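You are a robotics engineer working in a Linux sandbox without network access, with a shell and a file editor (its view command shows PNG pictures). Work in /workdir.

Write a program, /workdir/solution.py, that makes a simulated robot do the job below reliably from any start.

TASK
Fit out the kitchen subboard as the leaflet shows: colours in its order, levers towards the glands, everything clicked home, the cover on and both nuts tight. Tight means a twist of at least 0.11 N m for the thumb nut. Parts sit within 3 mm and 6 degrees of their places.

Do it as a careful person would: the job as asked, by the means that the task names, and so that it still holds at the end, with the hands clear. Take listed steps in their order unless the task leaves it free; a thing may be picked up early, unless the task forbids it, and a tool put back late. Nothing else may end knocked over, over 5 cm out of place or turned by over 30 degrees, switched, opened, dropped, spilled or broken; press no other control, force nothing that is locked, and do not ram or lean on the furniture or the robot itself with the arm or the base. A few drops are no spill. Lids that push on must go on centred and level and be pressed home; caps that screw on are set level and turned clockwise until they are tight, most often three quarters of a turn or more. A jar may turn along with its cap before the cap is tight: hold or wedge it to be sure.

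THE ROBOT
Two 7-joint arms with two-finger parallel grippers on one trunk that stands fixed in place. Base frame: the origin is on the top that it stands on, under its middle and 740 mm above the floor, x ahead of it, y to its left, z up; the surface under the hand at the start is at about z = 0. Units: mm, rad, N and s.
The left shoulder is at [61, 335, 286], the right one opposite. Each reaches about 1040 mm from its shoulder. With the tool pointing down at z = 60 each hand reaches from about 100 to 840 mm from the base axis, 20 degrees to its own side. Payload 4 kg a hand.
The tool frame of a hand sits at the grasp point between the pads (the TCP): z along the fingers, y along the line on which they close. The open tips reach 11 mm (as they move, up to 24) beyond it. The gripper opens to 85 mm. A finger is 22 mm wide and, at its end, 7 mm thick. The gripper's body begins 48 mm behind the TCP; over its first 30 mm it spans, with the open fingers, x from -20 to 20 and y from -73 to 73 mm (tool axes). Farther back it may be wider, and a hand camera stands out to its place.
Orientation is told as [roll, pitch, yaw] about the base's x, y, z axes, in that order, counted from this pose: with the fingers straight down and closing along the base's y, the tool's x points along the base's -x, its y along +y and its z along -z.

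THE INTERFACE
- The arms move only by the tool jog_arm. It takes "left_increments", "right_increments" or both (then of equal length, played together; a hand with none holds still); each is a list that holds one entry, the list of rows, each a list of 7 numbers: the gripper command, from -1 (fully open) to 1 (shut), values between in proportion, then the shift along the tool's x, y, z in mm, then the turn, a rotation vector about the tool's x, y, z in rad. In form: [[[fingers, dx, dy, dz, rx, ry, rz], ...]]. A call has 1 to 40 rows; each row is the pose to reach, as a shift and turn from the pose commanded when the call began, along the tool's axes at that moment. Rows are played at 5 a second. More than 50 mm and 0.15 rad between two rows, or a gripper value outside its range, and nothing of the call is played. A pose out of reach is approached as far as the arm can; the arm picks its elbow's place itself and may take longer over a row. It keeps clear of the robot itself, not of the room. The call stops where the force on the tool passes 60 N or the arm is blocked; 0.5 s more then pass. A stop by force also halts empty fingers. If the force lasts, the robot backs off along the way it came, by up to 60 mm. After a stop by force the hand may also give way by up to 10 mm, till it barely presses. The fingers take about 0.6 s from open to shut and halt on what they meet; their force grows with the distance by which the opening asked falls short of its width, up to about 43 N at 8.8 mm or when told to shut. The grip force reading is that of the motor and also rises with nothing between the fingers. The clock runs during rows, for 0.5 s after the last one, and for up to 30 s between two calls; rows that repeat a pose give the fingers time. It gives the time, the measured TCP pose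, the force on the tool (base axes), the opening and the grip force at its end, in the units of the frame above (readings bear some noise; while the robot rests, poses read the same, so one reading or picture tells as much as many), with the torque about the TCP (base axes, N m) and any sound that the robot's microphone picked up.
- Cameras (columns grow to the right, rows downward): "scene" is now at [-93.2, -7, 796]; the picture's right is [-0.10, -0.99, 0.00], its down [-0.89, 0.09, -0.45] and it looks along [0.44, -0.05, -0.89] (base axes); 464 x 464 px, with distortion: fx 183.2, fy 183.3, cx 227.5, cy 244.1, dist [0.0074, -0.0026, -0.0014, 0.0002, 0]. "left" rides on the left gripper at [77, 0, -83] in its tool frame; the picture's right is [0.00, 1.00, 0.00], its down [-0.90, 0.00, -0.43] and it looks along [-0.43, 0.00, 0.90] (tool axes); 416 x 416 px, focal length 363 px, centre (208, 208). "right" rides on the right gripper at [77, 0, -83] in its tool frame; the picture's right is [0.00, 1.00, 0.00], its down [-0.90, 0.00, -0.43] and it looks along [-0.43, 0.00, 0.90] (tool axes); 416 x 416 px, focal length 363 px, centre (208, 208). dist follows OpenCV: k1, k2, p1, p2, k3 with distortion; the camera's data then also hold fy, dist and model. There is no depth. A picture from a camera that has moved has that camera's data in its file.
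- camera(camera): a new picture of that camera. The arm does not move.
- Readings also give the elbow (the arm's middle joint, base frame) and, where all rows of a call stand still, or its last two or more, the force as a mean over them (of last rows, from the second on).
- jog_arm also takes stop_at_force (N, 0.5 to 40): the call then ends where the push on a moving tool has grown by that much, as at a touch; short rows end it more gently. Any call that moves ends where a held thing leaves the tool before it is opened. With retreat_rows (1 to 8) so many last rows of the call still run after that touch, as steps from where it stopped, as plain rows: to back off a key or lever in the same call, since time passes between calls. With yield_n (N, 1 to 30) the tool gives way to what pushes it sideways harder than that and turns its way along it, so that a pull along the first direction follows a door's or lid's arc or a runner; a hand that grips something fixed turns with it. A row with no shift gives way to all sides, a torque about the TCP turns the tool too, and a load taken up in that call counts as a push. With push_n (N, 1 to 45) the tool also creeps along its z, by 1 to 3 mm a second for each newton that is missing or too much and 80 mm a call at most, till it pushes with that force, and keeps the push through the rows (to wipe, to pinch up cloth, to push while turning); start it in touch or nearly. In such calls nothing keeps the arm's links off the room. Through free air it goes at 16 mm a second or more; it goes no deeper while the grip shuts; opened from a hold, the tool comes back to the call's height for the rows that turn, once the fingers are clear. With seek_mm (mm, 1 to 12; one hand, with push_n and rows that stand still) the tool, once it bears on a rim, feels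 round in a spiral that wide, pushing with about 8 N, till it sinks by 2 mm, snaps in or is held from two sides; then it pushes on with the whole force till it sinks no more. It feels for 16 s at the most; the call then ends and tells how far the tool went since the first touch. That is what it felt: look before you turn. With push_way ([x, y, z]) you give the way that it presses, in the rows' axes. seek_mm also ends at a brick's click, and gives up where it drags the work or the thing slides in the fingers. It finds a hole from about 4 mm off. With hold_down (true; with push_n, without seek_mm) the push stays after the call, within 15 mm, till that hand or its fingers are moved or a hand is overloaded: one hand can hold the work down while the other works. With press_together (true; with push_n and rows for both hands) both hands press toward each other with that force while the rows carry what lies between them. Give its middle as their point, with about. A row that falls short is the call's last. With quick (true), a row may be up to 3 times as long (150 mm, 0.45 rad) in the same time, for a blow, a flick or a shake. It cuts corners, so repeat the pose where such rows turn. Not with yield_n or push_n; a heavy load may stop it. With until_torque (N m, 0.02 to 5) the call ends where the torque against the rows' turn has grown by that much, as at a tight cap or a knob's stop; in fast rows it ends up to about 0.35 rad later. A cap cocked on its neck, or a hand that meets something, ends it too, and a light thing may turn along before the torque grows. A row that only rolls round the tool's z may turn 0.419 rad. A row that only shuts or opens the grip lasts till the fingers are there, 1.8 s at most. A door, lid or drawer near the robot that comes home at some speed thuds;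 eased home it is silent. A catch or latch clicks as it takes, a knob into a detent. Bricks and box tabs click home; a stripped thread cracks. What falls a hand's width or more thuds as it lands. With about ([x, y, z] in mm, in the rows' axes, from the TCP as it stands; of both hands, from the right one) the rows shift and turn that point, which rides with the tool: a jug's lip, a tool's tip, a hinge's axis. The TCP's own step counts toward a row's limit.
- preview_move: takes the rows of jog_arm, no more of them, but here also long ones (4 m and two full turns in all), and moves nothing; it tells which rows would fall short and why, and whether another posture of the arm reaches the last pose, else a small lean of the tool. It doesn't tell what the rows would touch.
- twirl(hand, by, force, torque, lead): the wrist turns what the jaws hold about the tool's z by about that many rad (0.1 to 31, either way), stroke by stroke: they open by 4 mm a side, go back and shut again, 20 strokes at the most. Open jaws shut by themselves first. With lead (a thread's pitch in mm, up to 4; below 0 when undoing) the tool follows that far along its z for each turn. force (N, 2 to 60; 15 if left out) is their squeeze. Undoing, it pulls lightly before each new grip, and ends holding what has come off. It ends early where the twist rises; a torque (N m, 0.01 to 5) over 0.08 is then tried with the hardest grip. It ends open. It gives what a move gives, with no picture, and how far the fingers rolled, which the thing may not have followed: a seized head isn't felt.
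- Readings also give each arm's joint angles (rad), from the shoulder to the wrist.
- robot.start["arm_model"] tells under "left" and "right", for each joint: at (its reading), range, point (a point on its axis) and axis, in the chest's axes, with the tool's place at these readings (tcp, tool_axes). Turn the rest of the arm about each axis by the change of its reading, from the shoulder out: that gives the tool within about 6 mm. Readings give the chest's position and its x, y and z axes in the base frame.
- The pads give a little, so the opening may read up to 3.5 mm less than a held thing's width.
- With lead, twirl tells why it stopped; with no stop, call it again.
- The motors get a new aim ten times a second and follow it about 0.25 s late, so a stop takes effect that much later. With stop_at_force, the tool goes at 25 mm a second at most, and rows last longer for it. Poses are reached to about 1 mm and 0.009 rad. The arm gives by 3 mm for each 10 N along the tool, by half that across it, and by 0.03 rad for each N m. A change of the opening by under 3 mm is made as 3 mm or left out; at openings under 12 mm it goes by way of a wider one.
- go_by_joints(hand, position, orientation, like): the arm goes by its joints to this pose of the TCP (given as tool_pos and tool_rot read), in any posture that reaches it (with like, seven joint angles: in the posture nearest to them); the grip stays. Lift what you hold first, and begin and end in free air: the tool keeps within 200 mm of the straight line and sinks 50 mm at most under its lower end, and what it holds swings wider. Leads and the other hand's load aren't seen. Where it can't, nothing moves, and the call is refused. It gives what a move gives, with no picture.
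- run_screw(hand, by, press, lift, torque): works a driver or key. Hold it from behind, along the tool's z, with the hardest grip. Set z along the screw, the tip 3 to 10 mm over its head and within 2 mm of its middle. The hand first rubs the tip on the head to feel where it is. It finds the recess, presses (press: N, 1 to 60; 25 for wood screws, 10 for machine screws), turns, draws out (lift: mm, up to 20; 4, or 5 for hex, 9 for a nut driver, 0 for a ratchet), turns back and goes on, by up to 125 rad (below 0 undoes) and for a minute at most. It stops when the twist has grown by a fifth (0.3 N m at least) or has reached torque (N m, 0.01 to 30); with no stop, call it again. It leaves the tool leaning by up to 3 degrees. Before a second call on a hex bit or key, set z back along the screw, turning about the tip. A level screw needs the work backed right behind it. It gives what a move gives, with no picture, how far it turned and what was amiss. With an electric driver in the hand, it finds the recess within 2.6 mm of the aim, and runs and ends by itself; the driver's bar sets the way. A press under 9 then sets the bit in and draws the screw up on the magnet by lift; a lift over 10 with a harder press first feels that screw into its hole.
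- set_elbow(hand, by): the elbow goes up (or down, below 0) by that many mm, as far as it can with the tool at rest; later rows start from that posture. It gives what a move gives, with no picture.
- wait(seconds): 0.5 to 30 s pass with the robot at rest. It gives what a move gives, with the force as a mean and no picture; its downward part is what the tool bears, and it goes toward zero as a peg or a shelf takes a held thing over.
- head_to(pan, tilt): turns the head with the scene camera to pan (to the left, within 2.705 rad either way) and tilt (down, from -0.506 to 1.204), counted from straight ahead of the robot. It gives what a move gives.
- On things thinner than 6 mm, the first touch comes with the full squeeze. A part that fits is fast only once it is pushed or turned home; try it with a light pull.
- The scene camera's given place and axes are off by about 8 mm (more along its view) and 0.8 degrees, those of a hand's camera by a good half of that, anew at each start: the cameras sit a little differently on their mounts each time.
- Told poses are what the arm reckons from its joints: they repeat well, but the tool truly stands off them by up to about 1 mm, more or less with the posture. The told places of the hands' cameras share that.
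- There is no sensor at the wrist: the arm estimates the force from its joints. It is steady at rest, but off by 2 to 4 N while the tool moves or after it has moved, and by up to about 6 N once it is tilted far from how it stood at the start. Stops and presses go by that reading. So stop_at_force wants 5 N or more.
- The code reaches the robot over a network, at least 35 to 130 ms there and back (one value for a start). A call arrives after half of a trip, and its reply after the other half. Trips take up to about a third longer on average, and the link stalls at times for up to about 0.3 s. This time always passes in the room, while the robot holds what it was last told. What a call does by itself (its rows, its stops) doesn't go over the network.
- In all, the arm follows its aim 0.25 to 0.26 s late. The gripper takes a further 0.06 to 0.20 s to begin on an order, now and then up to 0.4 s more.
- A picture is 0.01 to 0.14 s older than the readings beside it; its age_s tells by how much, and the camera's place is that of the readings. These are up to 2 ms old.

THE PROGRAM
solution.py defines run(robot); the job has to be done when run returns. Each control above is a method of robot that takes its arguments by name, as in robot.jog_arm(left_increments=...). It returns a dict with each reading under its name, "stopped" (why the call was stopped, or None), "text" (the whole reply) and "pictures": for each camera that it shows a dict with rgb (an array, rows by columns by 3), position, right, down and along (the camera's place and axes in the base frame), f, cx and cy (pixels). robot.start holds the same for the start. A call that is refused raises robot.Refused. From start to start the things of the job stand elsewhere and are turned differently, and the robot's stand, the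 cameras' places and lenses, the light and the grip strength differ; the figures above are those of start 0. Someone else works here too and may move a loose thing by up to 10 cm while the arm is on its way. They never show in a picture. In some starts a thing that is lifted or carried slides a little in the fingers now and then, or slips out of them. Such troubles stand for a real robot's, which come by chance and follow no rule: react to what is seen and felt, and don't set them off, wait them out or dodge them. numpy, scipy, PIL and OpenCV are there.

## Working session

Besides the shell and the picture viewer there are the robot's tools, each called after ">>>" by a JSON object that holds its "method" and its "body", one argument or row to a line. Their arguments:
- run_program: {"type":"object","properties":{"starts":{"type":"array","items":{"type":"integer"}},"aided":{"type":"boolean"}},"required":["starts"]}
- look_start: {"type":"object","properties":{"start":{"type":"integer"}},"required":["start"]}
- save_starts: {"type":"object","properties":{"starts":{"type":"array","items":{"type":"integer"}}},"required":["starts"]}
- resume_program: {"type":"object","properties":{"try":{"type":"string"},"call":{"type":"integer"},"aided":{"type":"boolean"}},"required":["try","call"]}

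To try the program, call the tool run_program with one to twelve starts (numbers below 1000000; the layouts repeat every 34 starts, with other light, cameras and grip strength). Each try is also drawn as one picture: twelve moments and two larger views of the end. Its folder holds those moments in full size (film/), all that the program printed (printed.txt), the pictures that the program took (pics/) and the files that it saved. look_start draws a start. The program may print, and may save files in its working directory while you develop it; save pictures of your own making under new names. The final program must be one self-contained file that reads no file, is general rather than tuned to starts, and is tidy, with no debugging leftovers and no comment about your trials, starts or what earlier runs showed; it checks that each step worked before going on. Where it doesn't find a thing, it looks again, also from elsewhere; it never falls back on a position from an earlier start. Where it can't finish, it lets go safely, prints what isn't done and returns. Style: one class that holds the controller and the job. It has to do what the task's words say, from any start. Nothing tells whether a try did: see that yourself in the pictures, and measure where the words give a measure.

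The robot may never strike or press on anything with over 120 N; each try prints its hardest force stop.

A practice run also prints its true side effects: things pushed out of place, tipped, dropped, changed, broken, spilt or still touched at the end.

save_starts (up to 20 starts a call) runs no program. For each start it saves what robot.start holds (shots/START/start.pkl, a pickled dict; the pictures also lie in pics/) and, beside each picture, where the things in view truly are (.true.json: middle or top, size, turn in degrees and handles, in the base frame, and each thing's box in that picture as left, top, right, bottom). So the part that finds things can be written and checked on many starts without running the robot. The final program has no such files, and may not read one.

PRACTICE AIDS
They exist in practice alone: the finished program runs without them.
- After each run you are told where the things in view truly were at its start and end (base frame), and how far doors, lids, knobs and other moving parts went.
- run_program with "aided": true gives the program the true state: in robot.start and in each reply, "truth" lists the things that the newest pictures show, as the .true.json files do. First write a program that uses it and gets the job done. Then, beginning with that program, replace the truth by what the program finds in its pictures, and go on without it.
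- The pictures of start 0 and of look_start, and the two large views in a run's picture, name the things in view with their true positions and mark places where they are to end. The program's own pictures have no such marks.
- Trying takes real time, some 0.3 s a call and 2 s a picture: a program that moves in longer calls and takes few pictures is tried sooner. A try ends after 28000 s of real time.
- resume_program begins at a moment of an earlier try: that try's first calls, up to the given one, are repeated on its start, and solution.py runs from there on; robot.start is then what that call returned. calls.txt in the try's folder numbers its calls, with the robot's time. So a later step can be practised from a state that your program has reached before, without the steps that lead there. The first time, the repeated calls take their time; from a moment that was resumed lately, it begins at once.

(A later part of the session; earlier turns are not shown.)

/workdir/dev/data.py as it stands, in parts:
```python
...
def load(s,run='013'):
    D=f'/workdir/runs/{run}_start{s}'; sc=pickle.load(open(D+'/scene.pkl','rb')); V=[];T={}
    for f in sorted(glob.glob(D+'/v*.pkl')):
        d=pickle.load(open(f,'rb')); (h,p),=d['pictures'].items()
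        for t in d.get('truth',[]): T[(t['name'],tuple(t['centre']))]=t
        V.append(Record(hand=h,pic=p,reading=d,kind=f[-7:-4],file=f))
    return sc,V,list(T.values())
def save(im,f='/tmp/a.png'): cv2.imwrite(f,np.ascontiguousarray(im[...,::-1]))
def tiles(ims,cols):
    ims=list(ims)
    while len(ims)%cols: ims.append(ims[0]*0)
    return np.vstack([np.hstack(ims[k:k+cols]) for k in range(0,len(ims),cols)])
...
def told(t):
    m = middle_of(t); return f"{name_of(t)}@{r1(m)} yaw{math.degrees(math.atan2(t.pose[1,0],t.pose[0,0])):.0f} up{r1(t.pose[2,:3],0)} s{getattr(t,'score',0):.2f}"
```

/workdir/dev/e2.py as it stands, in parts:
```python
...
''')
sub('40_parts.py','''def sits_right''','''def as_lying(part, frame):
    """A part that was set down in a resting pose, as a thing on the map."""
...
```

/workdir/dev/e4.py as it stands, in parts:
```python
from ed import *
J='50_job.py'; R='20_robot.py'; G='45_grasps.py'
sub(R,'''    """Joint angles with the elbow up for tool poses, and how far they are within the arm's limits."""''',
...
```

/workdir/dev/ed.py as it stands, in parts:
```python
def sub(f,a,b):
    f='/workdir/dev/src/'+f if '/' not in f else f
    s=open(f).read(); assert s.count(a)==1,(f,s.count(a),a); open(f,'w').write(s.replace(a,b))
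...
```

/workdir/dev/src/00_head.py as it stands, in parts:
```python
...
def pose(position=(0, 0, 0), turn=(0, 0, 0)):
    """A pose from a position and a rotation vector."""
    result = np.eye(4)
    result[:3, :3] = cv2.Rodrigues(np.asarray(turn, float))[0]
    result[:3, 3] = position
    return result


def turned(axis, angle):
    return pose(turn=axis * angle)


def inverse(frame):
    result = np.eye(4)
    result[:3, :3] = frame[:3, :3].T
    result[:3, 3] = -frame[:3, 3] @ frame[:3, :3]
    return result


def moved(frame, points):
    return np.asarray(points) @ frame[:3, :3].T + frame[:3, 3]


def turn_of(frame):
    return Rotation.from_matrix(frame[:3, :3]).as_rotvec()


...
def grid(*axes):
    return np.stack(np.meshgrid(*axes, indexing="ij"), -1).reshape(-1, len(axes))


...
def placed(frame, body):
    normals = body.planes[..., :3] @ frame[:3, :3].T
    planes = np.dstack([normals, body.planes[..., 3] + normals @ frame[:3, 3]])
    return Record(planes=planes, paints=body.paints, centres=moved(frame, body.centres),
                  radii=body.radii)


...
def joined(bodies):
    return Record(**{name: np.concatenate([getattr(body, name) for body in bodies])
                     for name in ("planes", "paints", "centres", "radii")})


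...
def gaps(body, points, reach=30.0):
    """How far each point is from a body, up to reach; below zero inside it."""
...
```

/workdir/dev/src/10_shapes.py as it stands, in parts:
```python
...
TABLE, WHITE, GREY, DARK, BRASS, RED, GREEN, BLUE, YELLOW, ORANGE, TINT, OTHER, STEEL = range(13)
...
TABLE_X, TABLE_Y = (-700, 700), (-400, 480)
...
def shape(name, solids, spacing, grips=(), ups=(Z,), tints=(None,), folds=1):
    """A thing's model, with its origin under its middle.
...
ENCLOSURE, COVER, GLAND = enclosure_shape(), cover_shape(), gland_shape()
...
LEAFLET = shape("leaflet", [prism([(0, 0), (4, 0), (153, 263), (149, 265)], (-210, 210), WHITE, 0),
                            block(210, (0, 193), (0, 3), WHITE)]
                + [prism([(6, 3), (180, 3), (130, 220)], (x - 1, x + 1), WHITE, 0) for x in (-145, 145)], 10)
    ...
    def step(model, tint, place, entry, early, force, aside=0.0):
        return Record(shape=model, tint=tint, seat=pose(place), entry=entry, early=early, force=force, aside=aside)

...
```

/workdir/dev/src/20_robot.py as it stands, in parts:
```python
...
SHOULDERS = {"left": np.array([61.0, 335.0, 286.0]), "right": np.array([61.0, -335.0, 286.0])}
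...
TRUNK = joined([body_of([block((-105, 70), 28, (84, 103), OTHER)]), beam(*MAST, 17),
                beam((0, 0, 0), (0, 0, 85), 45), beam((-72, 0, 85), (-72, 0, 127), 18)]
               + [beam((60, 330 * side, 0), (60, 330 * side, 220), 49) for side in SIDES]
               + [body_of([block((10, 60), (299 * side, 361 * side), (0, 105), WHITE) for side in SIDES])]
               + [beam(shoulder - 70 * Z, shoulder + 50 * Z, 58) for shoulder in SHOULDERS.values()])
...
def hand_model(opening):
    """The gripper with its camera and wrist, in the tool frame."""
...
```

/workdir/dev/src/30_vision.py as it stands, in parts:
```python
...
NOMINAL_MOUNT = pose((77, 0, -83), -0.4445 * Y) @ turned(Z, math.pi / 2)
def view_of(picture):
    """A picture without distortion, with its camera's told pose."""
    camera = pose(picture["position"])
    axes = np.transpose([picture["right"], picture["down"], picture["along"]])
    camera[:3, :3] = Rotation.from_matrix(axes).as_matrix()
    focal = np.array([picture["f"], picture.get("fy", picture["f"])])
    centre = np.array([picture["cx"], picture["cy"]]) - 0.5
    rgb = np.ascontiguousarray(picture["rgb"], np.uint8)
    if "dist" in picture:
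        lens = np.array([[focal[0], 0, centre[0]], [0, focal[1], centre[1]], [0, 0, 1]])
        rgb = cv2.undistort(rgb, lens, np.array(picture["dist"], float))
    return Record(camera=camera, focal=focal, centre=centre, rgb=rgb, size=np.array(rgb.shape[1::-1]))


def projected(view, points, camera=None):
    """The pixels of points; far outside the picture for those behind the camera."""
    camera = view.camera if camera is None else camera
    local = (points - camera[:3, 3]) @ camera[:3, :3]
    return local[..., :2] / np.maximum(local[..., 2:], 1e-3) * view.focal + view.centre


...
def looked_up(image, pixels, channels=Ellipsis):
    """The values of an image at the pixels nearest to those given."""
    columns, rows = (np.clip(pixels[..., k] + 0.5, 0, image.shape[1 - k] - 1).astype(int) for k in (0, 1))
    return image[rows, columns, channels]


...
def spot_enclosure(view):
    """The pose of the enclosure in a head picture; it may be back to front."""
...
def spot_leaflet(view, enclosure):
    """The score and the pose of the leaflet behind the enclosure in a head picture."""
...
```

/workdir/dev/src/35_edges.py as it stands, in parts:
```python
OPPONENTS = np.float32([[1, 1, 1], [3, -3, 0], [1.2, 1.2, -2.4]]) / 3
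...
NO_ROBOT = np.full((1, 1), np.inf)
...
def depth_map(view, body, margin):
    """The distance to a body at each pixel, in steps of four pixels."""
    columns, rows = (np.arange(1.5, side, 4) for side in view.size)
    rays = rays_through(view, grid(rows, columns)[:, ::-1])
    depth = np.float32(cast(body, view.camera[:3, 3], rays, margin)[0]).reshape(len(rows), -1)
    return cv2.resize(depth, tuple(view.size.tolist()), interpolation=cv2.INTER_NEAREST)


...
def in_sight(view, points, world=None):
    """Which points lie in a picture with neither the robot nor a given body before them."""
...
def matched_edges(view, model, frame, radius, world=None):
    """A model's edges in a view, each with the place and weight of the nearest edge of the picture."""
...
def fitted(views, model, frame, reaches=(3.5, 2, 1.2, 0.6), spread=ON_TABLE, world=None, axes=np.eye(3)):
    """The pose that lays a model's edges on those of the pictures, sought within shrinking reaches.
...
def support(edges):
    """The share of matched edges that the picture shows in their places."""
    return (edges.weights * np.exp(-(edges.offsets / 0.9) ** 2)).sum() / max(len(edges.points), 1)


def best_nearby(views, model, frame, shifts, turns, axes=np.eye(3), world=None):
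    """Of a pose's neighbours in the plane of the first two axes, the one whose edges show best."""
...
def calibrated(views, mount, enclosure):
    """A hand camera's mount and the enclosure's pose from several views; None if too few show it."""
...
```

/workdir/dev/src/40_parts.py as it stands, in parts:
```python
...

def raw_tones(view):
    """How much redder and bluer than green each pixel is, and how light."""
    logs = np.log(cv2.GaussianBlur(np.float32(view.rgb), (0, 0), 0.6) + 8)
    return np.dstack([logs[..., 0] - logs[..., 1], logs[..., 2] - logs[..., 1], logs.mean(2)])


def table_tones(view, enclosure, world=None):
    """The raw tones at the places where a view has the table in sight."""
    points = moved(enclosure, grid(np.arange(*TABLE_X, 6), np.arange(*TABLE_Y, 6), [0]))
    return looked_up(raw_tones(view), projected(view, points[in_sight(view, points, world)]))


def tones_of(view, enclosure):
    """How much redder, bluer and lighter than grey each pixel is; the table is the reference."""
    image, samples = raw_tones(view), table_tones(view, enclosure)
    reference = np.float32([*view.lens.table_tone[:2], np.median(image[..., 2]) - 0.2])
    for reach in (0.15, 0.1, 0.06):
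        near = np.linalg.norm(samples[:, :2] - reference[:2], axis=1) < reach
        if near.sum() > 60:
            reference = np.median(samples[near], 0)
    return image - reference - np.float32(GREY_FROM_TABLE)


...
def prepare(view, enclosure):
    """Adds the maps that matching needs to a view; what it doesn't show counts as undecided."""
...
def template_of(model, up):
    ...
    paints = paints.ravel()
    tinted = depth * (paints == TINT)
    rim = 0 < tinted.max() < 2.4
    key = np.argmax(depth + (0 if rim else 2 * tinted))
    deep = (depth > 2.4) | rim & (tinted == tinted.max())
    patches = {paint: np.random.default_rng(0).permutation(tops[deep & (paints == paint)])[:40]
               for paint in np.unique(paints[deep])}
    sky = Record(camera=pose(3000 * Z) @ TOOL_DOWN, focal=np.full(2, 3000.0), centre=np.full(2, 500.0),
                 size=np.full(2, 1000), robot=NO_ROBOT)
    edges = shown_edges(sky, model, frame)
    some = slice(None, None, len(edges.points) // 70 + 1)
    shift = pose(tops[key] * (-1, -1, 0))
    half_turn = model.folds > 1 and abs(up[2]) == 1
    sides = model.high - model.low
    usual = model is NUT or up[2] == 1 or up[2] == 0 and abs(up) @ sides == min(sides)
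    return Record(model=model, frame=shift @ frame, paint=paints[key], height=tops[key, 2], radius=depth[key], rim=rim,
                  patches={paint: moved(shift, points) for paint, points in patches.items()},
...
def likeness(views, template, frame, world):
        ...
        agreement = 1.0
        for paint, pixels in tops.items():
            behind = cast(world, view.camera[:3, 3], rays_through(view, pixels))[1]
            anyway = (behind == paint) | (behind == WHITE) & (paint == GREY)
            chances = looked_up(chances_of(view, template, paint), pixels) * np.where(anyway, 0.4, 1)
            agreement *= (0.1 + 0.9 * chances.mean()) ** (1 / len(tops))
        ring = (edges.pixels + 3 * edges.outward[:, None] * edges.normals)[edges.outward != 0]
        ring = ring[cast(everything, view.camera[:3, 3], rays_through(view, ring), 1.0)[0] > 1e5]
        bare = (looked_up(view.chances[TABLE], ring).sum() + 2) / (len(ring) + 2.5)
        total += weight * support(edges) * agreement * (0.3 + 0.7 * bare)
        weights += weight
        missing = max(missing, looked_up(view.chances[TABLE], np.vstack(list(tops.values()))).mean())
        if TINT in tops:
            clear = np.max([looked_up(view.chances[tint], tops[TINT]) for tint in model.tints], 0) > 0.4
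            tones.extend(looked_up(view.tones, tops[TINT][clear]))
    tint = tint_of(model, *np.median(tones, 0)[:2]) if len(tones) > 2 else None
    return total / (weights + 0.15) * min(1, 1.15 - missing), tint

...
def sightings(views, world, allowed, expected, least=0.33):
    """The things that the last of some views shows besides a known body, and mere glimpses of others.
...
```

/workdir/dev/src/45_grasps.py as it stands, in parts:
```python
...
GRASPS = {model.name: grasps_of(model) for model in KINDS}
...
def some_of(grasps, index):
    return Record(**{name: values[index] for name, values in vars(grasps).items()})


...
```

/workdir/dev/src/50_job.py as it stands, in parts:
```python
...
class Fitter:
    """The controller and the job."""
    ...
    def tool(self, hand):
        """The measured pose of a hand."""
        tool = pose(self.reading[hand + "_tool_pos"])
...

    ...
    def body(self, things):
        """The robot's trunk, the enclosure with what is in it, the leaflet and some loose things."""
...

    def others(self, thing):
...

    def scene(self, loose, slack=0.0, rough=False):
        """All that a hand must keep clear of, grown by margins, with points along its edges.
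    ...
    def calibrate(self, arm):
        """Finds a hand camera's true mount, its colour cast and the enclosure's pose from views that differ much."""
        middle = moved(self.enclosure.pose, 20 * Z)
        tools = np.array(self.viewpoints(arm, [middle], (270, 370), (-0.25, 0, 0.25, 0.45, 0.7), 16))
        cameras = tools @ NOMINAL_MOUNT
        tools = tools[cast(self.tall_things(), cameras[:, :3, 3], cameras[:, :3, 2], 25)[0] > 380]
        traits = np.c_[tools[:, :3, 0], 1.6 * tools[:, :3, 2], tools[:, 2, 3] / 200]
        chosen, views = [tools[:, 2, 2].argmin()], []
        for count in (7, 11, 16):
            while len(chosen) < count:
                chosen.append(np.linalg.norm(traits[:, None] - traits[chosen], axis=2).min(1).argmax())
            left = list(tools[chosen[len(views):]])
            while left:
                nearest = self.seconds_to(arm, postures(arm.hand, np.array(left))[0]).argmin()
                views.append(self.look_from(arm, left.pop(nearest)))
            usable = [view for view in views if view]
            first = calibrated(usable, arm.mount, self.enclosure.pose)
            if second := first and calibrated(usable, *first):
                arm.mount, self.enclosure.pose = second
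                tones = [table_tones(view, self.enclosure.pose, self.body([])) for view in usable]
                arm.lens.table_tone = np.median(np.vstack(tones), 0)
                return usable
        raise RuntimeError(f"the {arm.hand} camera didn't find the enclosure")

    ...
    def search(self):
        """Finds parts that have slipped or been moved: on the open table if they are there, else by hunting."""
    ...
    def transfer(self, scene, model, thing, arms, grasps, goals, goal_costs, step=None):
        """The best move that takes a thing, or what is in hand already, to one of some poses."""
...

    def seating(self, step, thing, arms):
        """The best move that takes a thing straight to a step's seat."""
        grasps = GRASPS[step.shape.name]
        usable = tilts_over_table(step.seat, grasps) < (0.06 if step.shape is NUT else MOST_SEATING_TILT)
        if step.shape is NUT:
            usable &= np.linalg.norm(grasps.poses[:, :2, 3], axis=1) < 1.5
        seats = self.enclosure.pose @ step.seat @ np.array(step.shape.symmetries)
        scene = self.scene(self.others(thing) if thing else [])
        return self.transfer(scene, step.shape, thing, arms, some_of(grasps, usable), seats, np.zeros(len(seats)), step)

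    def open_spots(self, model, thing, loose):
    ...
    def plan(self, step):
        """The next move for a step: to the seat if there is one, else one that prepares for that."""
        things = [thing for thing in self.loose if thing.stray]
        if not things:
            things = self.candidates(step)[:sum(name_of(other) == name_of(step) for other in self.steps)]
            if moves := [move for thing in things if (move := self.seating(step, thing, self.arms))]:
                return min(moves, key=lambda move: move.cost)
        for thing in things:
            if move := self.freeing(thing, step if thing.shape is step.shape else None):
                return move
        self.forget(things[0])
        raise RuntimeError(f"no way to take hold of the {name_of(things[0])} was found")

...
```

View /tmp/a.png

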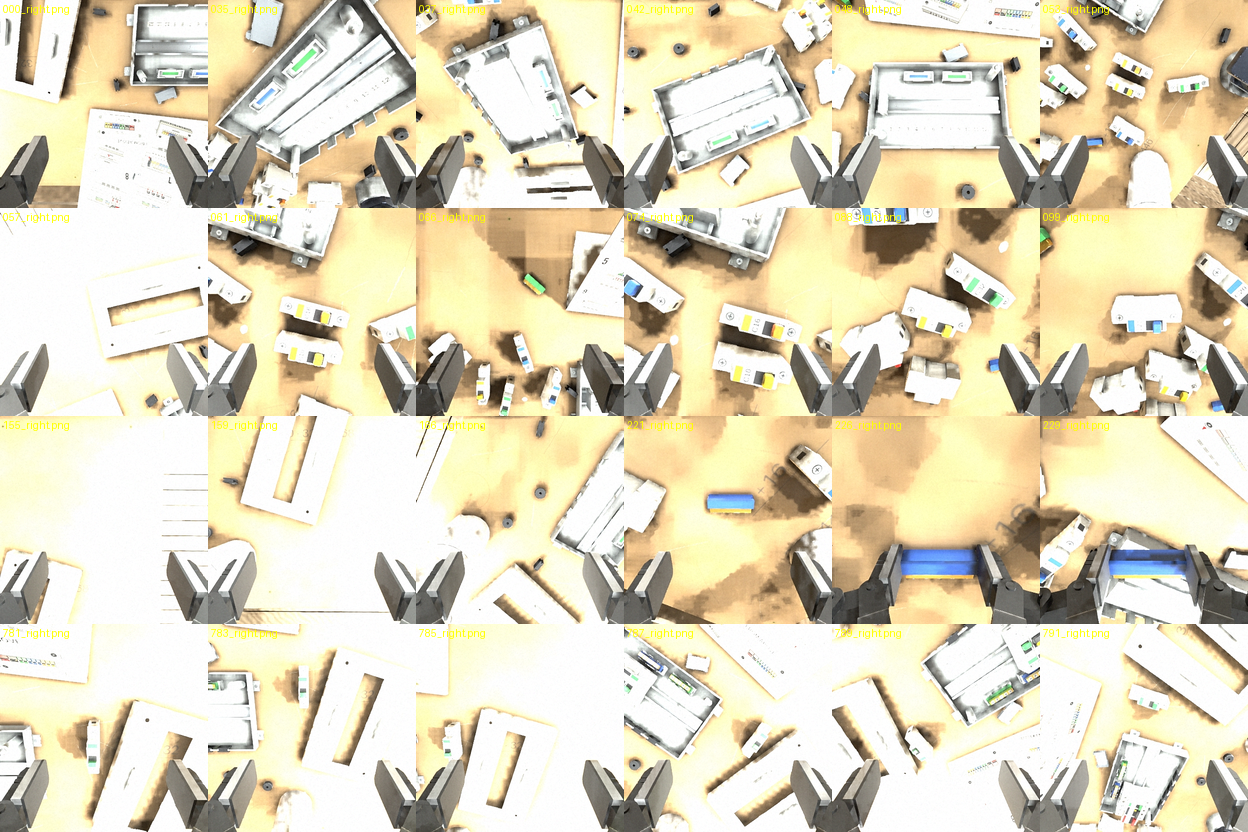

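```bash
cd /workdir; cat dev/src/35_edges.py | sed -n 1,235p; cat dev/ed.py
```

```text
OPPONENTS = np.float32([[1, 1, 1], [3, -3, 0], [1.2, 1.2, -2.4]]) / 3
EDGE_BINS = 8
NO_ROBOT = np.full((1, 1), np.inf)
# How readily a fitted pose may shift along and turn about three axes.
ON_TABLE = np.array([10, 10, 0.1, 0.0005, 0.0005, 0.2])
TUMBLED = np.array([10, 10, 10, 0.2, 0.2, 0.2])
SEATED = np.array([1, 1, 1, 0.02, 0.02, 0.02])
HELD_FAST = np.array([0.03, 1, 0.15, 0.001, 0.001, 0.001])
SLIDING = np.array([1, 1, 0.15, 0.001, 0.001, 0.03])
NEARLY_KNOWN = np.array([0.3, 0.3, 0.05, 0.0003, 0.0003, 0.001])


def depth_map(view, body, margin):
    """The distance to a body at each pixel, in steps of four pixels."""
    columns, rows = (np.arange(1.5, side, 4) for side in view.size)
    rays = rays_through(view, grid(rows, columns)[:, ::-1])
    depth = np.float32(cast(body, view.camera[:3, 3], rays, margin)[0]).reshape(len(rows), -1)
    return cv2.resize(depth, tuple(view.size.tolist()), interpolation=cv2.INTER_NEAREST)


def gradients(view):
    """How clear an edge runs through each pixel, from 0 to 1, and twice the angle of its normal."""
    image = cv2.GaussianBlur(view.colours, (0, 0), 0.7)
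    dx, dy = (cv2.Sobel(image, cv2.CV_32F, k, 1 - k, scale=1 / 8) for k in (1, 0))
    xx, xy, yy = (dx * dx).sum(2), (dx * dy).sum(2), (dy * dy).sum(2)
    strength = np.sqrt(np.hypot(xx - yy, 2 * xy)) / (image[..., 0] + 30)
    return np.clip((strength - 0.012) / 0.05, 0, 1), np.arctan2(2 * xy, xx - yy)


def edge_responses(view, spread):
    """For each edge direction, how well an edge of it shows within some pixels; from 0 to 1."""
    strength, double = gradients(view)
    disc = cv2.getStructuringElement(cv2.MORPH_ELLIPSE, (2 * spread + 1,) * 2)
    return np.dstack([cv2.dilate(strength * np.maximum(np.cos(double - math.tau * k / EDGE_BINS), 0) ** 2, disc)
                      for k in range(EDGE_BINS)])


def edge_bin(normals):
    return np.round(np.arctan2(normals[..., 1], normals[..., 0]) * EDGE_BINS / math.pi).astype(int) % EDGE_BINS


def in_sight(view, points, world=None):
    """Which points lie in a picture with neither the robot nor a given body before them."""
    pixels, rays = projected(view, points), points - view.camera[:3, 3]
    ranges = np.linalg.norm(rays, axis=1)
    seen = within(view, pixels, 4) & (ranges < looked_up(view.robot, pixels))
    if world is not None:
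        rays = rays[seen] / ranges[seen, None]
        seen[seen] = cast(world, view.camera[:3, 3], rays, 1.0)[0] > ranges[seen] - 4
    return seen


def shown_edges(view, model, frame, world=None):
    """The points of a model that make edges in a view, with their pixels and the edges' normals."""
    camera = inverse(frame) @ view.camera
    points, ways = model.edges
    rays = points - camera[:3, 3]
    ranges = np.linalg.norm(rays, axis=1)
    seen = cast(model.body, camera[:3, 3], rays / ranges[:, None], -0.02)[0] > ranges - 0.3
    seen[seen] = in_sight(view, moved(frame, points[seen]), world)
    points, ways, pixels = points[seen], ways[seen], projected(view, points[seen], camera)
    along = projected(view, points + ways, camera) - pixels
    lengths = np.linalg.norm(along, axis=1)
    normals = along[:, ::-1] * (-1, 1) / (lengths[:, None] + 1e-9)
    rays = [rays_through(view, pixels + 0.2 * side * normals, camera) for side in SIDES]
    (near, paint, facing), (far, other_paint, other_facing) = (cast(model.body, camera[:3, 3], ray) for ray in rays)
    step = abs(((rays[0] * near[:, None] - rays[1] * far[:, None]) * facing).sum(1))
    shown = (paint != other_paint) | ((facing * other_facing).sum(1) < 0.8) | (step > 1.5) | model.photographed
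    shown &= lengths * ranges[seen] > 0.35 * view.focal[0]
    outward = (far > 1e5).astype(int) - (near > 1e5)
    return Record(points=points[shown], ways=ways[shown], pixels=pixels[shown], normals=normals[shown],
                  outward=outward[shown])


def matched_edges(view, model, frame, radius, world=None):
    """A model's edges in a view, each with the place and weight of the nearest edge of the picture."""
    edges = shown_edges(view, model, frame, world)
    if not len(edges.points):
        edges.offsets = edges.lines = edges.weights = np.zeros(0)
        return edges
    steps = np.arange(-radius - 1, radius + 1.01, 0.25)
    across = edges.pixels[:, None] + steps[:, None] * edges.normals[:, None]
    along = edges.normals[:, None, ::-1] * (-1, 1)
    before, middle, after = (cv2.remap(view.colours, np.float32(across + k * along), None, cv2.INTER_CUBIC)
                             for k in (-1.5, 0, 1.5))
    profile = (before + middle + after) / 3
    slope = np.linalg.norm(profile[:, 4:] - profile[:, :-4], axis=2)
    aslant = np.linalg.norm(after - before, axis=2)[:, 2:-2] / 3
    contrast = (slope - aslant) / (profile[:, 2:-2, 0] + 30)
    steps = steps[2:-2]
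    peaks = (slope[:, 1:-1] >= slope[:, :-2]) & (slope[:, 1:-1] > slope[:, 2:])
    merit = peaks * np.sqrt(np.clip(contrast[:, 1:-1], 0, 0.4)) * np.exp(-(steps[1:-1] / radius) ** 2)
    best, rows = merit.argmax(1) + 1, np.arange(len(merit))
    left, top, right = (slope[rows, best + k] for k in (-1, 0, 1))
    edges.offsets = steps[best] + np.clip((left - right) / np.minimum(left - 2 * top + right, -1e-6), -1, 1) / 8
    edges.lines = (edges.pixels * edges.normals).sum(1) + edges.offsets
    edges.weights = (merit.max(1) > 0) * np.clip((contrast[rows, best] - 0.02) / 0.08, 0, 1)
    return edges


def edge_errors(view, edges, frame, centre):
    """The errors of matched edges in pixels, and their slopes as the model and as the camera move."""
    points = moved(frame, edges.points)
    local = moved(inverse(view.camera), points)
    errors = (projected(view, points) * edges.normals).sum(1) - edges.lines
    flat = edges.normals * view.focal / local[:, 2:]
    slope = np.c_[flat, -(flat * local[:, :2]).sum(1) / local[:, 2]]
    outer = slope @ view.camera[:3, :3].T
    return errors, np.c_[outer, np.cross(points - centre, outer)], -np.c_[slope, np.cross(local, slope)]


def robust_step(errors, slopes, weights, scale, spread, so_far):
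    """The change that best cancels errors, heedless of outliers and within an expected spread."""
    step, prior = np.zeros(len(spread)), 1 / np.square(spread)
    for _ in range(4):
        trust = weights / (1 + ((errors + slopes @ step) / scale) ** 2)
        step = -np.linalg.solve(slopes.T @ (slopes * trust[:, None]) + np.diag(prior),
                                slopes.T @ (trust * errors) + prior * so_far)
    return step


def nudged(frame, centre, step):
    """A pose shifted, and turned about a point."""
    return pose(centre + step[:3], step[3:]) @ pose(-centre) @ frame


def fitted(views, model, frame, reaches=(3.5, 2, 1.2, 0.6), spread=ON_TABLE, world=None, axes=np.eye(3)):
    """The pose that lays a model's edges on those of the pictures, sought within shrinking reaches.

    spread: how readily it may shift along and turn about the given axes.
    """
    basis, so_far = np.kron(np.eye(2), axes), np.zeros(6)
    for reach in reaches:
        centre, parts = moved(frame, model.middle), []
        for view in views:
            radius = round(max(1.5, reach * view.focal[0] / math.dist(view.camera[:3, 3], centre)) * 2) / 2
            edges = matched_edges(view, model, frame, radius, world)
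            parts.append((*edge_errors(view, edges, frame, centre)[:2], edges.weights,
                          np.full(len(edges.points), 0.3 * radius)))
        errors, slopes, weights, scales = map(np.concatenate, zip(*parts))
        step = robust_step(errors, slopes @ basis, weights, scales, spread, so_far)
        frame, so_far = nudged(frame, centre, basis @ step), so_far + step
    return frame


def support(edges):
    """The share of matched edges that the picture shows in their places."""
    return (edges.weights * np.exp(-(edges.offsets / 0.9) ** 2)).sum() / max(len(edges.points), 1)


def best_nearby(views, model, frame, shifts, turns, axes=np.eye(3), world=None):
    """Of a pose's neighbours in the plane of the first two axes, the one whose edges show best."""
    plane = pose(moved(frame, model.middle))
    plane[:3, :3] = axes
    places = grid(shifts, shifts, turns)
    scores = np.zeros(len(places))
    for view in views:
        edges = shown_edges(view, model, frame, world)
        some = slice(None, None, len(edges.points) // 200 + 1)
        pixels = laid_out(view, moved(inverse(plane) @ frame, edges.points[some]), places, plane)
        scores += looked_up(edge_responses(view, 1), pixels, edge_bin(edges.normals[some])).sum(1)
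    return plane @ on_table(places[scores.argmax()]) @ inverse(plane) @ frame


def photographed(view, model, frame, world):
    """A model whose edges are those that a close view really shows on it, printed ones included.

    Marks on its steep faces are left out: they are mostly shadows, which change as it is carried.
    """
    camera, (strength, double) = inverse(frame) @ view.camera, gradients(view)
    pixels = np.argwhere(strength > 0.3)[:, ::-1]
    ranges, _, facing = cast(model.body, camera[:3, 3], rays_through(view, pixels, camera), 0.5)
    on_edge = cdist(pixels, shown_edges(view, model, frame).pixels).min(1, initial=np.inf) < 5
    lasting = (ranges < 1e5) & (on_edge | (facing @ frame[2, :3] > 0.5))
    some = np.random.default_rng(0).permutation(np.nonzero(lasting)[0])[:1500]
    pixels, ranges = pixels[some], ranges[some, None]
    angles = looked_up(double, pixels) / 2
    points, beside = (camera[:3, 3] + ranges * rays_through(view, spots, camera)
                      for spots in (pixels, pixels + np.c_[-np.sin(angles), np.cos(angles)]))
    ways = (beside - points) / np.linalg.norm(beside - points, axis=1)[:, None]
    looks = Record(**vars(model) | {"edges": (points, ways), "photographed": True})
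    edges = matched_edges(view, looks, frame, 1.5, world)
    sharp = edges.weights > 0.3
    ranges = np.linalg.norm(edges.points - camera[:3, 3], axis=1)[:, None]
    points = camera[:3, 3] + ranges * rays_through(view, edges.pixels + edges.offsets[:, None] * edges.normals, camera)
    looks.edges = points[sharp], edges.ways[sharp]
    return looks


def found_in_fingers(view, looks, frame, world):
    """The pose of a photographed thing, which may have turned between the fingers since, or slid; most likely down."""
    def evidence(guess):
        edges = matched_edges(view, looks, guess, 2, world)
        aside = math.dist(moved(guess @ inverse(frame), view.tool[:3, 3])[:2], view.tool[:2, 3])
        return (edges.weights * np.exp(-edges.offsets ** 2)) @ (0.1 + edges.normals[:, 1] ** 2) * 0.95 ** aside

    axes = view.tool[:3, [2, 0, 1]]
    guesses = [pose(-drop * axes[:, :2] @ axes[2, :2]) @ frame for drop in (0, 2, 4, 6, 8)]
    for reach, turn in ((4, 0.08), (9, 0.18)):
        shifts, turns = np.linspace(-reach, reach, 25), np.linspace(-turn, turn, 15)
        guesses.append(best_nearby([view], looks, frame, shifts, turns, axes, world))
    slid = max((fitted([view], looks, guess, (1.2, 0.8, 0.5), SLIDING, world, axes) for guess in guesses), key=evidence)
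    return slid if evidence(slid) > 1.25 * evidence(frame) + 5 else frame


def calibrated(views, mount, enclosure):
    """A hand camera's mount and the enclosure's pose from several views; None if too few show it."""
    matches = []
    for view in views:
        frame = best_nearby([view], ENCLOSURE, enclosure, np.arange(-26, 27, 2), np.radians(np.arange(-5, 6)))
        frame = fitted([view], ENCLOSURE, frame, (4, 3, 2, 1), np.array([10, 10, 10, 0.02, 0.02, 0.05]))
        edges = matched_edges(view, ENCLOSURE, frame, 1.5)
        if support(edges) > 0.4 and len(edges.points) > 150:
            matches.append((view, edges))
    if len(matches) < 4:
        return None
    spread = np.r_[30, 30, 10, 0.003, 0.003, 0.1, [6] * 3, [0.012] * 3,
                   ([0.3] * 3 + [0.001] * 3) * len(matches)]
    so_far, weights = np.zeros(len(spread)), np.concatenate([edges.weights for _, edges in matches]) / 4
    for scale in (20, 5, 1, 0.5, 0.5):
        errors, slopes = [], []
        for k, (view, edges) in enumerate(matches):
            own = slice(12 + 6 * k, 18 + 6 * k)
            view.camera = view.tool @ mount @ pose(*so_far[own].reshape(2, 3))
            error, by_model, by_camera = edge_errors(view, edges, enclosure, enclosure[:3, 3])
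            slope = np.c_[by_model, by_camera, np.zeros((len(error), len(spread) - 12))]
            slope[:, own] = by_camera
            errors.append(error)
            slopes.append(slope)
        step = robust_step(np.concatenate(errors), np.vstack(slopes), weights, scale, spread, so_far)
        enclosure = nudged(enclosure, enclosure[:3, 3], step[:6])
        mount, so_far = mount @ pose(step[6:9], step[9:12]), so_far + step
    return mount, enclosure


def sub(f,a,b):
    f='/workdir/dev/src/'+f if '/' not in f else f
    s=open(f).read(); assert s.count(a)==1,(f,s.count(a),a); open(f,'w').write(s.replace(a,b))
def body(f,start,end,new):
    f='/workdir/dev/src/'+f
    s=open(f).read(); assert s.count(start)==1,(s.count(start),start); i=s.index(start); j=s.index(end,i+1) if end else len(s); open(f,'w').write(s[:i]+new+s[j:])
```

```bash
cd /workdir; export OMP_NUM_THREADS=1; cat > dev/tidy.py <<'E'
"""views from a run of the tidy build (pics + json only)"""
exec(open('/workdir/dev/data.py').read())
import re
from PIL import Image
def tview(run,s,n,mounts=None):
    f=[x for x in glob.glob(f'/workdir/runs/{run:03d}_start{s}/pics/{n:03d}_*.png') if 'scene' not in x][0]
    h=re.search(r'_(left|right)\.png',f)[1]
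    p=json.load(open(f[:-3]+'json')); p['rgb']=np.array(Image.open(f).convert('RGB'))
    w=view_of(p); w.hand=h; w.file=n; w.tool=w.camera@inverse(NOMINAL_MOUNT)
    if mounts: w.camera=w.tool@mounts[h]
    w.colours=np.float32(w.rgb)@OPPONENTS.T
    w.robot=depth_map(w,joined([TRUNK,placed(w.tool,hand_model(85).fingers)]),3)
    return w
def tlist(run,s,h=''):
    return sorted(int(os.path.basename(f).split('_')[0]) for f in glob.glob(f'/workdir/runs/{run:03d}_start{s}/pics/*{h}.png') if 'scene' not in f and '000_' not in f[-14:-6].rjust(8)[:4] and not os.path.basename(f).startswith('000_'))
def tcal(run,s):
    c=f'/tmp/tcal{run}_{s}.pk'
    if os.path.exists(c): return pickle.load(open(c,'rb'))
    f=f'/workdir/runs/{run:03d}_start{s}/pics/003_scene.png'; p=json.load(open(f[:-3]+'json')); p['rgb']=np.array(Image.open(f).convert('RGB'))
    v=view_of(p); found=spot_enclosure(v)
    _,leaf,enc=max([(*spot_leaflet(v,way),way) for way in (found,found@turned(Z,math.pi))],key=lambda c:c[0])
    mounts={}; encs={}
    for h in SHOULDERS:
        V=[tview(run,s,n) for n in tlist(run,s,h)[:7]]
        first=calibrated(V,NOMINAL_MOUNT,enc); mounts[h],enc=calibrated(V,*first); encs[h]=enc
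    r=(mounts,encs,leaf); pickle.dump(r,open(c,'wb')); return r
E
cat > /tmp/t.py <<'E'
exec(open('/workdir/dev/tidy.py').read())
m,e,l=tcal(29,26)
for h in m: print(h, (inverse(NOMINAL_MOUNT)@m[h])[:3,3], e[h][:3,3], np.degrees(turn_of(e[h])))
for n in (568,576,783,762):
    w=tview(29,26,n,m); pts=moved(e['left'], grid(np.arange(*TABLE_X, 6), np.arange(*TABLE_Y, 6), [0])); px=looked_up(w.rgb,projected(w,pts[in_sight(w,pts)])).astype(int)
    for lo in range(40,256,24):
        k=(px[:,2]>=lo)&(px[:,2]<lo+24)
        if k.sum()>20: md=np.median(px[k],0); print(n,k.sum(),md,np.log((md[[0,2]]+8)/(md[1]+8)),px[k].std(0))
E
time python3 /tmp/t.py
```

```text
Traceback (most recent call last):
  File "/tmp/t.py", line 2, in <module>
    m,e,l=tcal(29,26)
          ~~~~^^^^^^^
  File "<string>", line 25, in tcal
TypeError: Value after * must be an iterable, not NoneType

real	0m5.723s
user	0m5.444s
sys	0m0.220s
```

```bash
cd /workdir; export OMP_NUM_THREADS=1; cat > /tmp/t.py <<'E'
exec(open('/workdir/dev/tidy.py').read())
run,s=29,26
f=f'/workdir/runs/{run:03d}_start{s}/pics/003_scene.png'; p=json.load(open(f[:-3]+'json')); p['rgb']=np.array(Image.open(f).convert('RGB'))
v=view_of(p); found=spot_enclosure(v)
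_,leaf,enc=max([(*spot_leaflet(v,way),way) for way in (found,found@turned(Z,math.pi))],key=lambda c:c[0])
print(enc[:3,3], tlist(run,s,'left')[:9], tlist(run,s,'right')[:12])
for h in SHOULDERS:
  for n in tlist(run,s,h)[:8]:
    view=tview(run,s,n)
    frame = best_nearby([view], ENCLOSURE, enc, np.arange(-26, 27, 2), np.radians(np.arange(-5, 6)))
    frame = fitted([view], ENCLOSURE, frame, (4, 3, 2, 1), np.array([10, 10, 10, 0.02, 0.02, 0.05]))
    edges = matched_edges(view, ENCLOSURE, frame, 1.5); print(h,n,round(support(edges),2),len(edges.points),frame[:3,3])
E
time python3 /tmp/t.py
```

```text
[ 320. -105.    0.] [10, 12, 15, 18, 21, 23, 26, 118, 121] [35, 37, 40, 42, 45, 48, 50, 53, 57, 61, 63, 66]
left 10 0.76 1554 [324.28 -98.75  -5.38]
left 12 0.71 1515 [330.83 -97.64  -3.65]
left 15 0.75 1494 [326.93 -97.71  -5.82]
left 18 0.72 1573 [320.77 -98.61  -2.79]
left 21 0.7 1766 [ 326.69 -106.23   -2.24]
left 23 0.78 1363 [ 327.89 -103.52   -5.22]
left 26 0.74 1736 [ 325.08 -102.74   -5.31]
left 118 0.0 0 [ 294. -131.    0.]
right 35 0.38 1589 [ 321.13 -101.86   -4.79]
right 37 0.45 1982 [ 328.62 -110.79   -9.02]
right 40 0.37 1577 [ 330.41 -100.06   -6.94]
right 42 0.42 1490 [329.   -97.98  -7.57]
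right 45 0.41 1502 [331.87 -96.62  -6.98]
right 48 0.49 1709 [ 328.84 -103.85   -9.22]
right 50 0.31 1527 [323.32 -99.02  -3.73]
right 53 0.69 328 [321.66 -98.72 -11.68]
real	0m4.778s
user	0m4.615s
sys	0m0.156s
```

```bash
cd /workdir; export OMP_NUM_THREADS=1 PYTHONPATH=/workdir/dev; cat > /tmp/e.py <<'E'
from ed import *
# ---- seat kept clear of loose things
sub('50_job.py','''    def seating(self, step, thing, arms):
        """The best move that takes a thing straight to a step's seat."""
        grasps = GRASPS[step.shape.name]
''','''    def to_seat(self, step, thing):
        """How far a loose thing is from the room that a step's part takes up in its seat."""
        part = Record(shape=step.shape, pose=self.enclosure.pose @ step.seat)
        return min(gaps(placed(one.pose, one.shape.body), moved(two.pose, two.shape.outline), 150).min()
                   for one, two in ((part, thing), (thing, part)))

    def seating(self, step, thing, arms, loose=()):
        """The best move that takes a thing, or one that is in hand, past others straight to a step's seat."""
        if any(self.to_seat(step, other) < 3 for other in loose):
            return None
        grasps = GRASPS[step.shape.name]
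''')
sub('50_job.py','''        scene = self.scene(self.others(thing) if thing else [])
        return self.transfer(scene, step.shape, thing, arms, some_of(grasps, usable), seats, np.zeros(len(seats)), step)
''','''        scene = self.scene(list(loose))
        return self.transfer(scene, step.shape, thing, arms, some_of(grasps, usable), seats, np.zeros(len(seats)), step)
''')
sub('50_job.py','''            if moves := [move for thing in things if (move := self.seating(step, thing, self.arms))]:
                return min(moves, key=lambda move: move.cost)
''','''            if moves := [move for thing in things if (move := self.seating(step, thing, self.arms, self.others(thing)))]:
                return min(moves, key=lambda move: move.cost)
            if not self.seating(step, None, self.arms, self.loose):
                things = sorted(self.loose, key=lambda thing: self.to_seat(step, thing))[:2]
''')
# ---- washed-out pictures
sub('30_vision.py','''    return Record(camera=camera, focal=focal, centre=centre, rgb=rgb, size=np.array(rgb.shape[1::-1]))
''','''    clipped = cv2.GaussianBlur(rgb, (0, 0), 0.6) > 246
    return Record(camera=camera, focal=focal, centre=centre, rgb=rgb, size=np.array(rgb.shape[1::-1]),
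                  clipped=clipped, washed_out=cv2.erode(np.uint8(clipped.all(2)), None) > 0)
''')
sub('30_vision.py','"""A picture without distortion, with its camera\'s told pose."""','"""A picture without distortion, with its camera\'s told pose and where it is overexposed."""')
sub('35_edges.py','''    shown &= lengths * ranges[seen] > 0.35 * view.focal[0]
''','''    shown &= (lengths * ranges[seen] > 0.35 * view.focal[0]) & ~looked_up(view.washed_out, pixels)
''')
sub('40_parts.py','size=np.full(2, 1000), robot=NO_ROBOT)','size=np.full(2, 1000), robot=NO_ROBOT, washed_out=np.zeros((1, 1), bool))')
body('40_parts.py','def raw_tones(view):','def tones_of(','''def raw_tones(view, table_tone=None):
    """How much redder and bluer than green each pixel is, and how light.

    With the table's tone, a pixel's overexposed channels are raised to what they would be on the table.
    """
    logs = np.log(cv2.GaussianBlur(np.float32(view.rgb), (0, 0), 0.6) + 8)
    if table_tone is not None:
        offsets = np.float32([table_tone[0], 0, table_tone[1]])
        logs = np.where(view.clipped & ~view.clipped[..., 2:], (logs - offsets).max(2)[..., None] + offsets, logs)
    return np.dstack([logs[..., 0] - logs[..., 1], logs[..., 2] - logs[..., 1], logs.mean(2)])


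def table_pixels(view, enclosure, world=None):
    """The places where a view has the table in sight."""
    points = moved(enclosure, grid(np.arange(*TABLE_X, 6), np.arange(*TABLE_Y, 6), [0]))
    return projected(view, points[in_sight(view, points, world)])


def table_looks(views, enclosure, world):
    """The raw tone of the table in some views of one camera, and the share of it that is overexposed."""
    places = [(view, table_pixels(view, enclosure, world)) for view in views]
    tones = np.vstack([looked_up(raw_tones(view), pixels) for view, pixels in places])
    clipped = np.concatenate([looked_up(view.clipped, pixels).any(1) for view, pixels in places])
    return np.median(tones if clipped.all() else tones[~clipped], 0), clipped.mean()


''')
sub('40_parts.py','''    image, samples = raw_tones(view), table_tones(view, enclosure)
''','''    image = raw_tones(view, view.lens.table_tone)
    samples = looked_up(image, table_pixels(view, enclosure))
''')
sub('40_parts.py','''        bare = (looked_up(view.chances[TABLE], ring).sum() + 2) / (len(ring) + 2.5)
''','''        bare = np.maximum(looked_up(view.chances[TABLE], ring), looked_up(view.clipped, ring).all(1))
        bare = (bare.sum() + 2) / (len(ring) + 2.5)
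''')
sub('50_job.py','''                tones = [table_tones(view, self.enclosure.pose, self.body([])) for view in usable]
                arm.lens.table_tone = np.median(np.vstack(tones), 0)
''','''                arm.lens.table_tone, glare = table_looks(usable, self.enclosure.pose, self.body([]))
                arm.lens.dazzled = glare > 0.6
''')
E
python3 /tmp/e.py; grep -n "table_tones\|robot=NO_ROBOT\|\"robot\"" dev/src/*.py dev/data.py
sed -i 's/return Record(table_tone=np.median(np.vstack(\[table_tones.*$/t,g=table_looks(W,W[0].d["enc"].pose,of_view(W[0]).body([])); return Record(table_tone=t,dazzled=g>.6,glare=g)/' dev/data.py
cat >> dev/tidy.py <<'E'
def tsetup(run,s):
    m,e,l=tcal(run,s); f=Fitter.__new__(Fitter); f.enclosure=Record(shape=ENCLOSURE,pose=e['left']); f.leaflet=Record(shape=LEAFLET,pose=l); f.seated=[]; f.loose=[]; f.last_seen=[]; f.glimpses=[]
    lens={}
    for h in m:
        t,g=table_looks([tview(run,s,n,m) for n in tlist(run,s,h)[:7]],e['left'],f.body([])); lens[h]=Record(table_tone=t,glare=g,dazzled=g>.6)
    def get(n):
        w=tview(run,s,n,m); w.lens=lens[w.hand]; prepare(w,e['left']); return w
    return f,get,lens
E
cat > /tmp/t.py <<'E'
exec(open('/workdir/dev/tidy.py').read())
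m,e,l=tcal(29,26)
for h in m: print(h, (inverse(NOMINAL_MOUNT)@m[h])[:3,3], e[h][:3,3], np.degrees(turn_of(e[h])))
f,get,lens=tsetup(29,26); print(lens)
ims=[]
for n in (568,570,574,576,783,791,159,166):
    w=get(n); a,g=sightings([w],f.body([]),f.on_free_table,[])
    print(n,[told(t) for t in a],'| glimpses',[told(t) for t in g if t.score>.2][-3:])
    ims+=[cv2.resize(w.rgb,(300,300)),cv2.resize(np.uint8(255*np.dstack([w.chances[TABLE],w.chances[WHITE],w.chances[YELLOW]]).clip(0,1)),(300,300))]
save(tiles(ims,4))
E
time python3 /tmp/t.py | sed 's/\.0\b//g;s/, /,/g'
```

```text
dev/src/40_parts.py:98:                 size=np.full(2, 1000), robot=NO_ROBOT, washed_out=np.zeros((1, 1), bool))
dev/src/50_job.py:420:            view = Record(camera=tool @ arm.mount, robot=NO_ROBOT, **vars(arm.lens))
dev/src/50_job.py:571:        close = Record(**vars(view) | {"robot": NO_ROBOT})
dev/data.py:65:    return Record(table_tone=np.median(np.vstack([table_tones(w,w.d['enc'].pose,of_view(w).body([])) for w in W]),0))Traceback (most recent call last):
  File "/tmp/t.py", line 1, in <module>
    exec(open('/workdir/dev/tidy.py').read())
    ~~~~^^^^^^^^^^^^^^^^^^^^^^^^^^^^^^^^^^^^^
  File "<string>", line 2, in <module>
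  File "<string>", line 2, in <module>
  File "/workdir/dev/src/00_head.py", line 16, in <module>
    import cv2
ModuleNotFoundError: No module named 'cv2'

real	0m0.029s
user	0m0.026s
sys	0m0.004s
```

View /tmp/a.png

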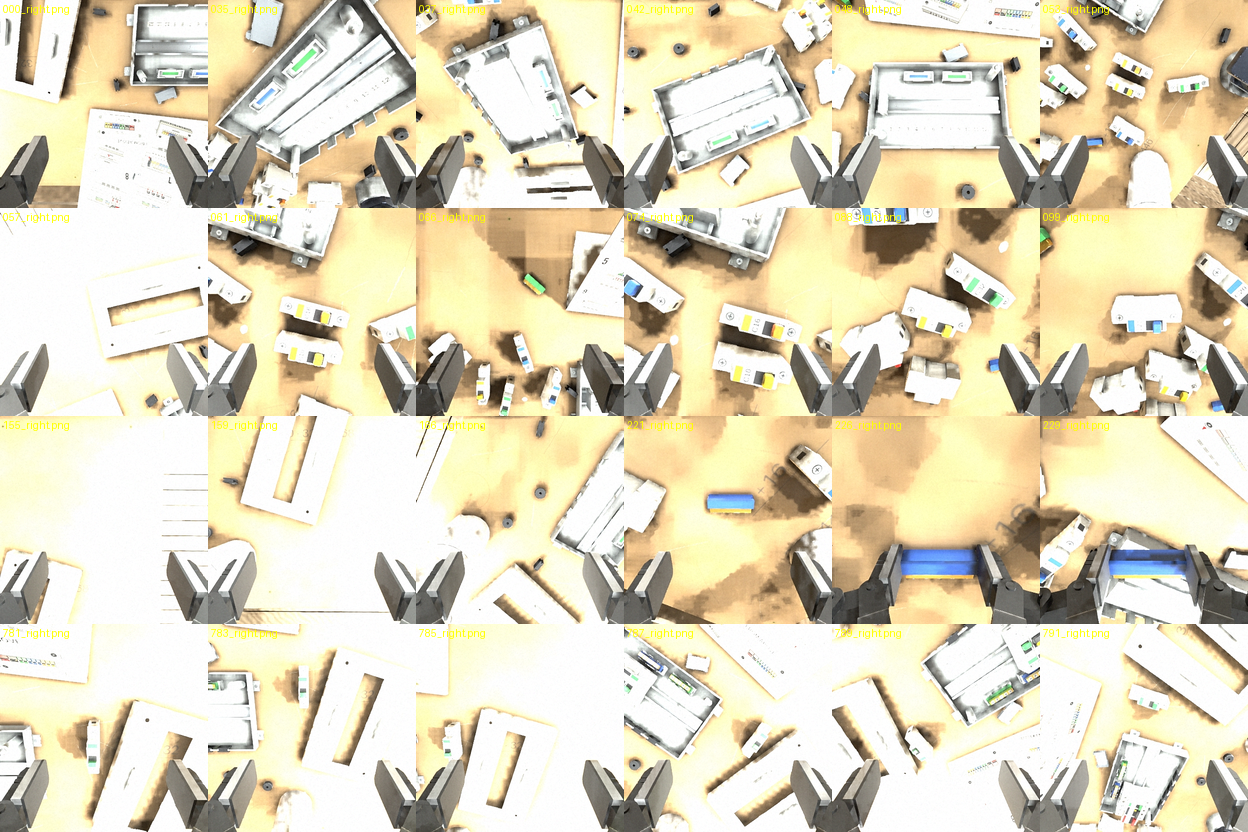

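```bash
cd /workdir; export OMP_NUM_THREADS=1; time python3 /tmp/t.py | sed 's/\.0\b//g;s/, /,/g'
```

```text
left [-3.54 -2.09 -4.97] [ 326.43 -100.28   -0.2 ] [  0.05  -0.07 -89.97]
right [ -2.5   -0.92 -12.14] [ 327.6  -100.79   -0.28] [  0.21  -0.16 -89.73]
{'left': namespace(table_tone=array([ 0.19,-0.31, 4.79],dtype=float32),glare=np.float64(0),dazzled=np.False_),'right': namespace(table_tone=array([ 0.17,-0.28, 5.18],dtype=float32),glare=np.float64(0.7554718335127377),dazzled=np.True_)}
568 ['green breaker@[104.2,84.1,37.9] yaw-50 up[0,0,1] s0.36','gland@[183.7,153.8,5.5] yaw-7 up[0,1,-0] s0.35'] | glimpses ['thumb nut@[182.7,107.6,12.9] yaw55 up[1,0,0] s0.25','end bracket@[186.9,109.2,17.1] yaw73 up[-0,0,1] s0.29']
570 ['yellow breaker@[218.8,158,38] yaw-84 up[0,-0,1] s0.50','blue breaker@[162.5,251.9,38] yaw-94 up[0,0,1] s0.44','thumb nut@[158.5,-158.3,8.1] yaw22 up[0,0,1] s0.50','green breaker@[105.2,84.1,38] yaw-50 up[-0,0,1] s0.35','gland@[337.5,117.3,5.5] yaw162 up[0,1,0] s0.36','yellow breaker@[227.1,109.5,38] yaw-86 up[-0,-0,1] s0.35'] | glimpses ['end bracket@[437.2,-131.6,5] yaw56 up[1,0,0] s0.23','gland@[235.7,-33.5,10] yaw-91 up[0,-0,-1] s0.25','gland@[36.2,34.7,10] yaw125 up[0,0,1] s0.26']
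574 ['green breaker@[103.8,84.6,38] yaw-50 up[0,-0,1] s0.52','yellow breaker@[217.5,157.9,38] yaw-84 up[-0,-0,1] s0.44','thumb nut@[157.4,-158,8.1] yaw18 up[-0,0,1] s0.51','yellow breaker@[225.1,109.9,38] yaw-86 up[0,-0,1] s0.37','end bracket@[-70.8,32.8,17] yaw178 up[0,-0,1] s0.34'] | glimpses ['end bracket@[-70.2,-75,5] yaw1 up[1,-0,0] s0.21','end bracket@[-70.2,-95.2,5] yaw-0 up[1,0,0] s0.22','end bracket@[-70,-71,17.1] yaw-0 up[-0,0,1] s0.29']
576 ['yellow breaker@[217,157.4,38] yaw-84 up[-0,0,1] s0.50','green breaker@[104.2,84,38] yaw-50 up[0,0,1] s0.45','yellow breaker@[225.3,109.4,38] yaw-86 up[0,0,1] s0.44'] | glimpses ['gland@[237.5,-79.4,10] yaw-97 up[0,-0,-1] s0.25','end bracket@[189.8,263.3,5] yaw-46 up[1,-0,-0] s0.31','end bracket@[179.7,255.1,5] yaw-92 up[1,0,-0] s0.31']
783 ['thumb nut@[125.5,-260.1,8.1] yaw10 up[0,-0,1] s0.53','gland@[384.4,-360.3,5.5] yaw180 up[0,1,0] s0.41'] | glimpses ['gland@[236.1,-162.2,14] yaw-121 up[1,-0,-0] s0.21','gland@[237,-163.6,14] yaw-102 up[1,0,0] s0.25','gland@[384.3,-252.3,10] yaw-179 up[0,0,1] s0.29']
791 ['end bracket@[452.2,-140.6,5] yaw109 up[1,-0,0] s0.53','green breaker@[387.3,-359.7,38] yaw-90 up[0,-0,1] s0.37','end bracket@[326.9,-402.4,5] yaw-114 up[1,-0,-0] s0.47','gland@[237,-114.8,14] yaw29 up[1,0,0] s0.33'] | glimpses ['gland@[233.3,-68.9,10] yaw-78 up[-0,0,-1] s0.25','gland@[237.3,-78.5,14] yaw-38 up[1,0,-0] s0.29','gland@[236.9,-30,14] yaw27 up[1,0,0] s0.32']
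159 ['end bracket@[186.8,-440.7,5] yaw-13 up[1,0,-0] s0.44','gland@[251.2,-319.9,10] yaw91 up[-0,-0,1] s0.46'] | glimpses []
166 ['thumb nut@[126.9,-259,8.1] yaw8 up[-0,0,1] s0.54','gland@[86.4,-44.8,10] yaw108 up[-0,0,1] s0.54','thumb nut@[157.5,-159.2,8.1] yaw-1 up[0,-0,1] s0.53','gland@[252.5,-316.7,10] yaw86 up[0,-0,1] s0.41'] | glimpses ['end bracket@[222.4,-478.5,17.1] yaw73 up[0,0,1] s0.27']
real	0m25.540s
user	0m23.146s
sys	0m2.394s
```

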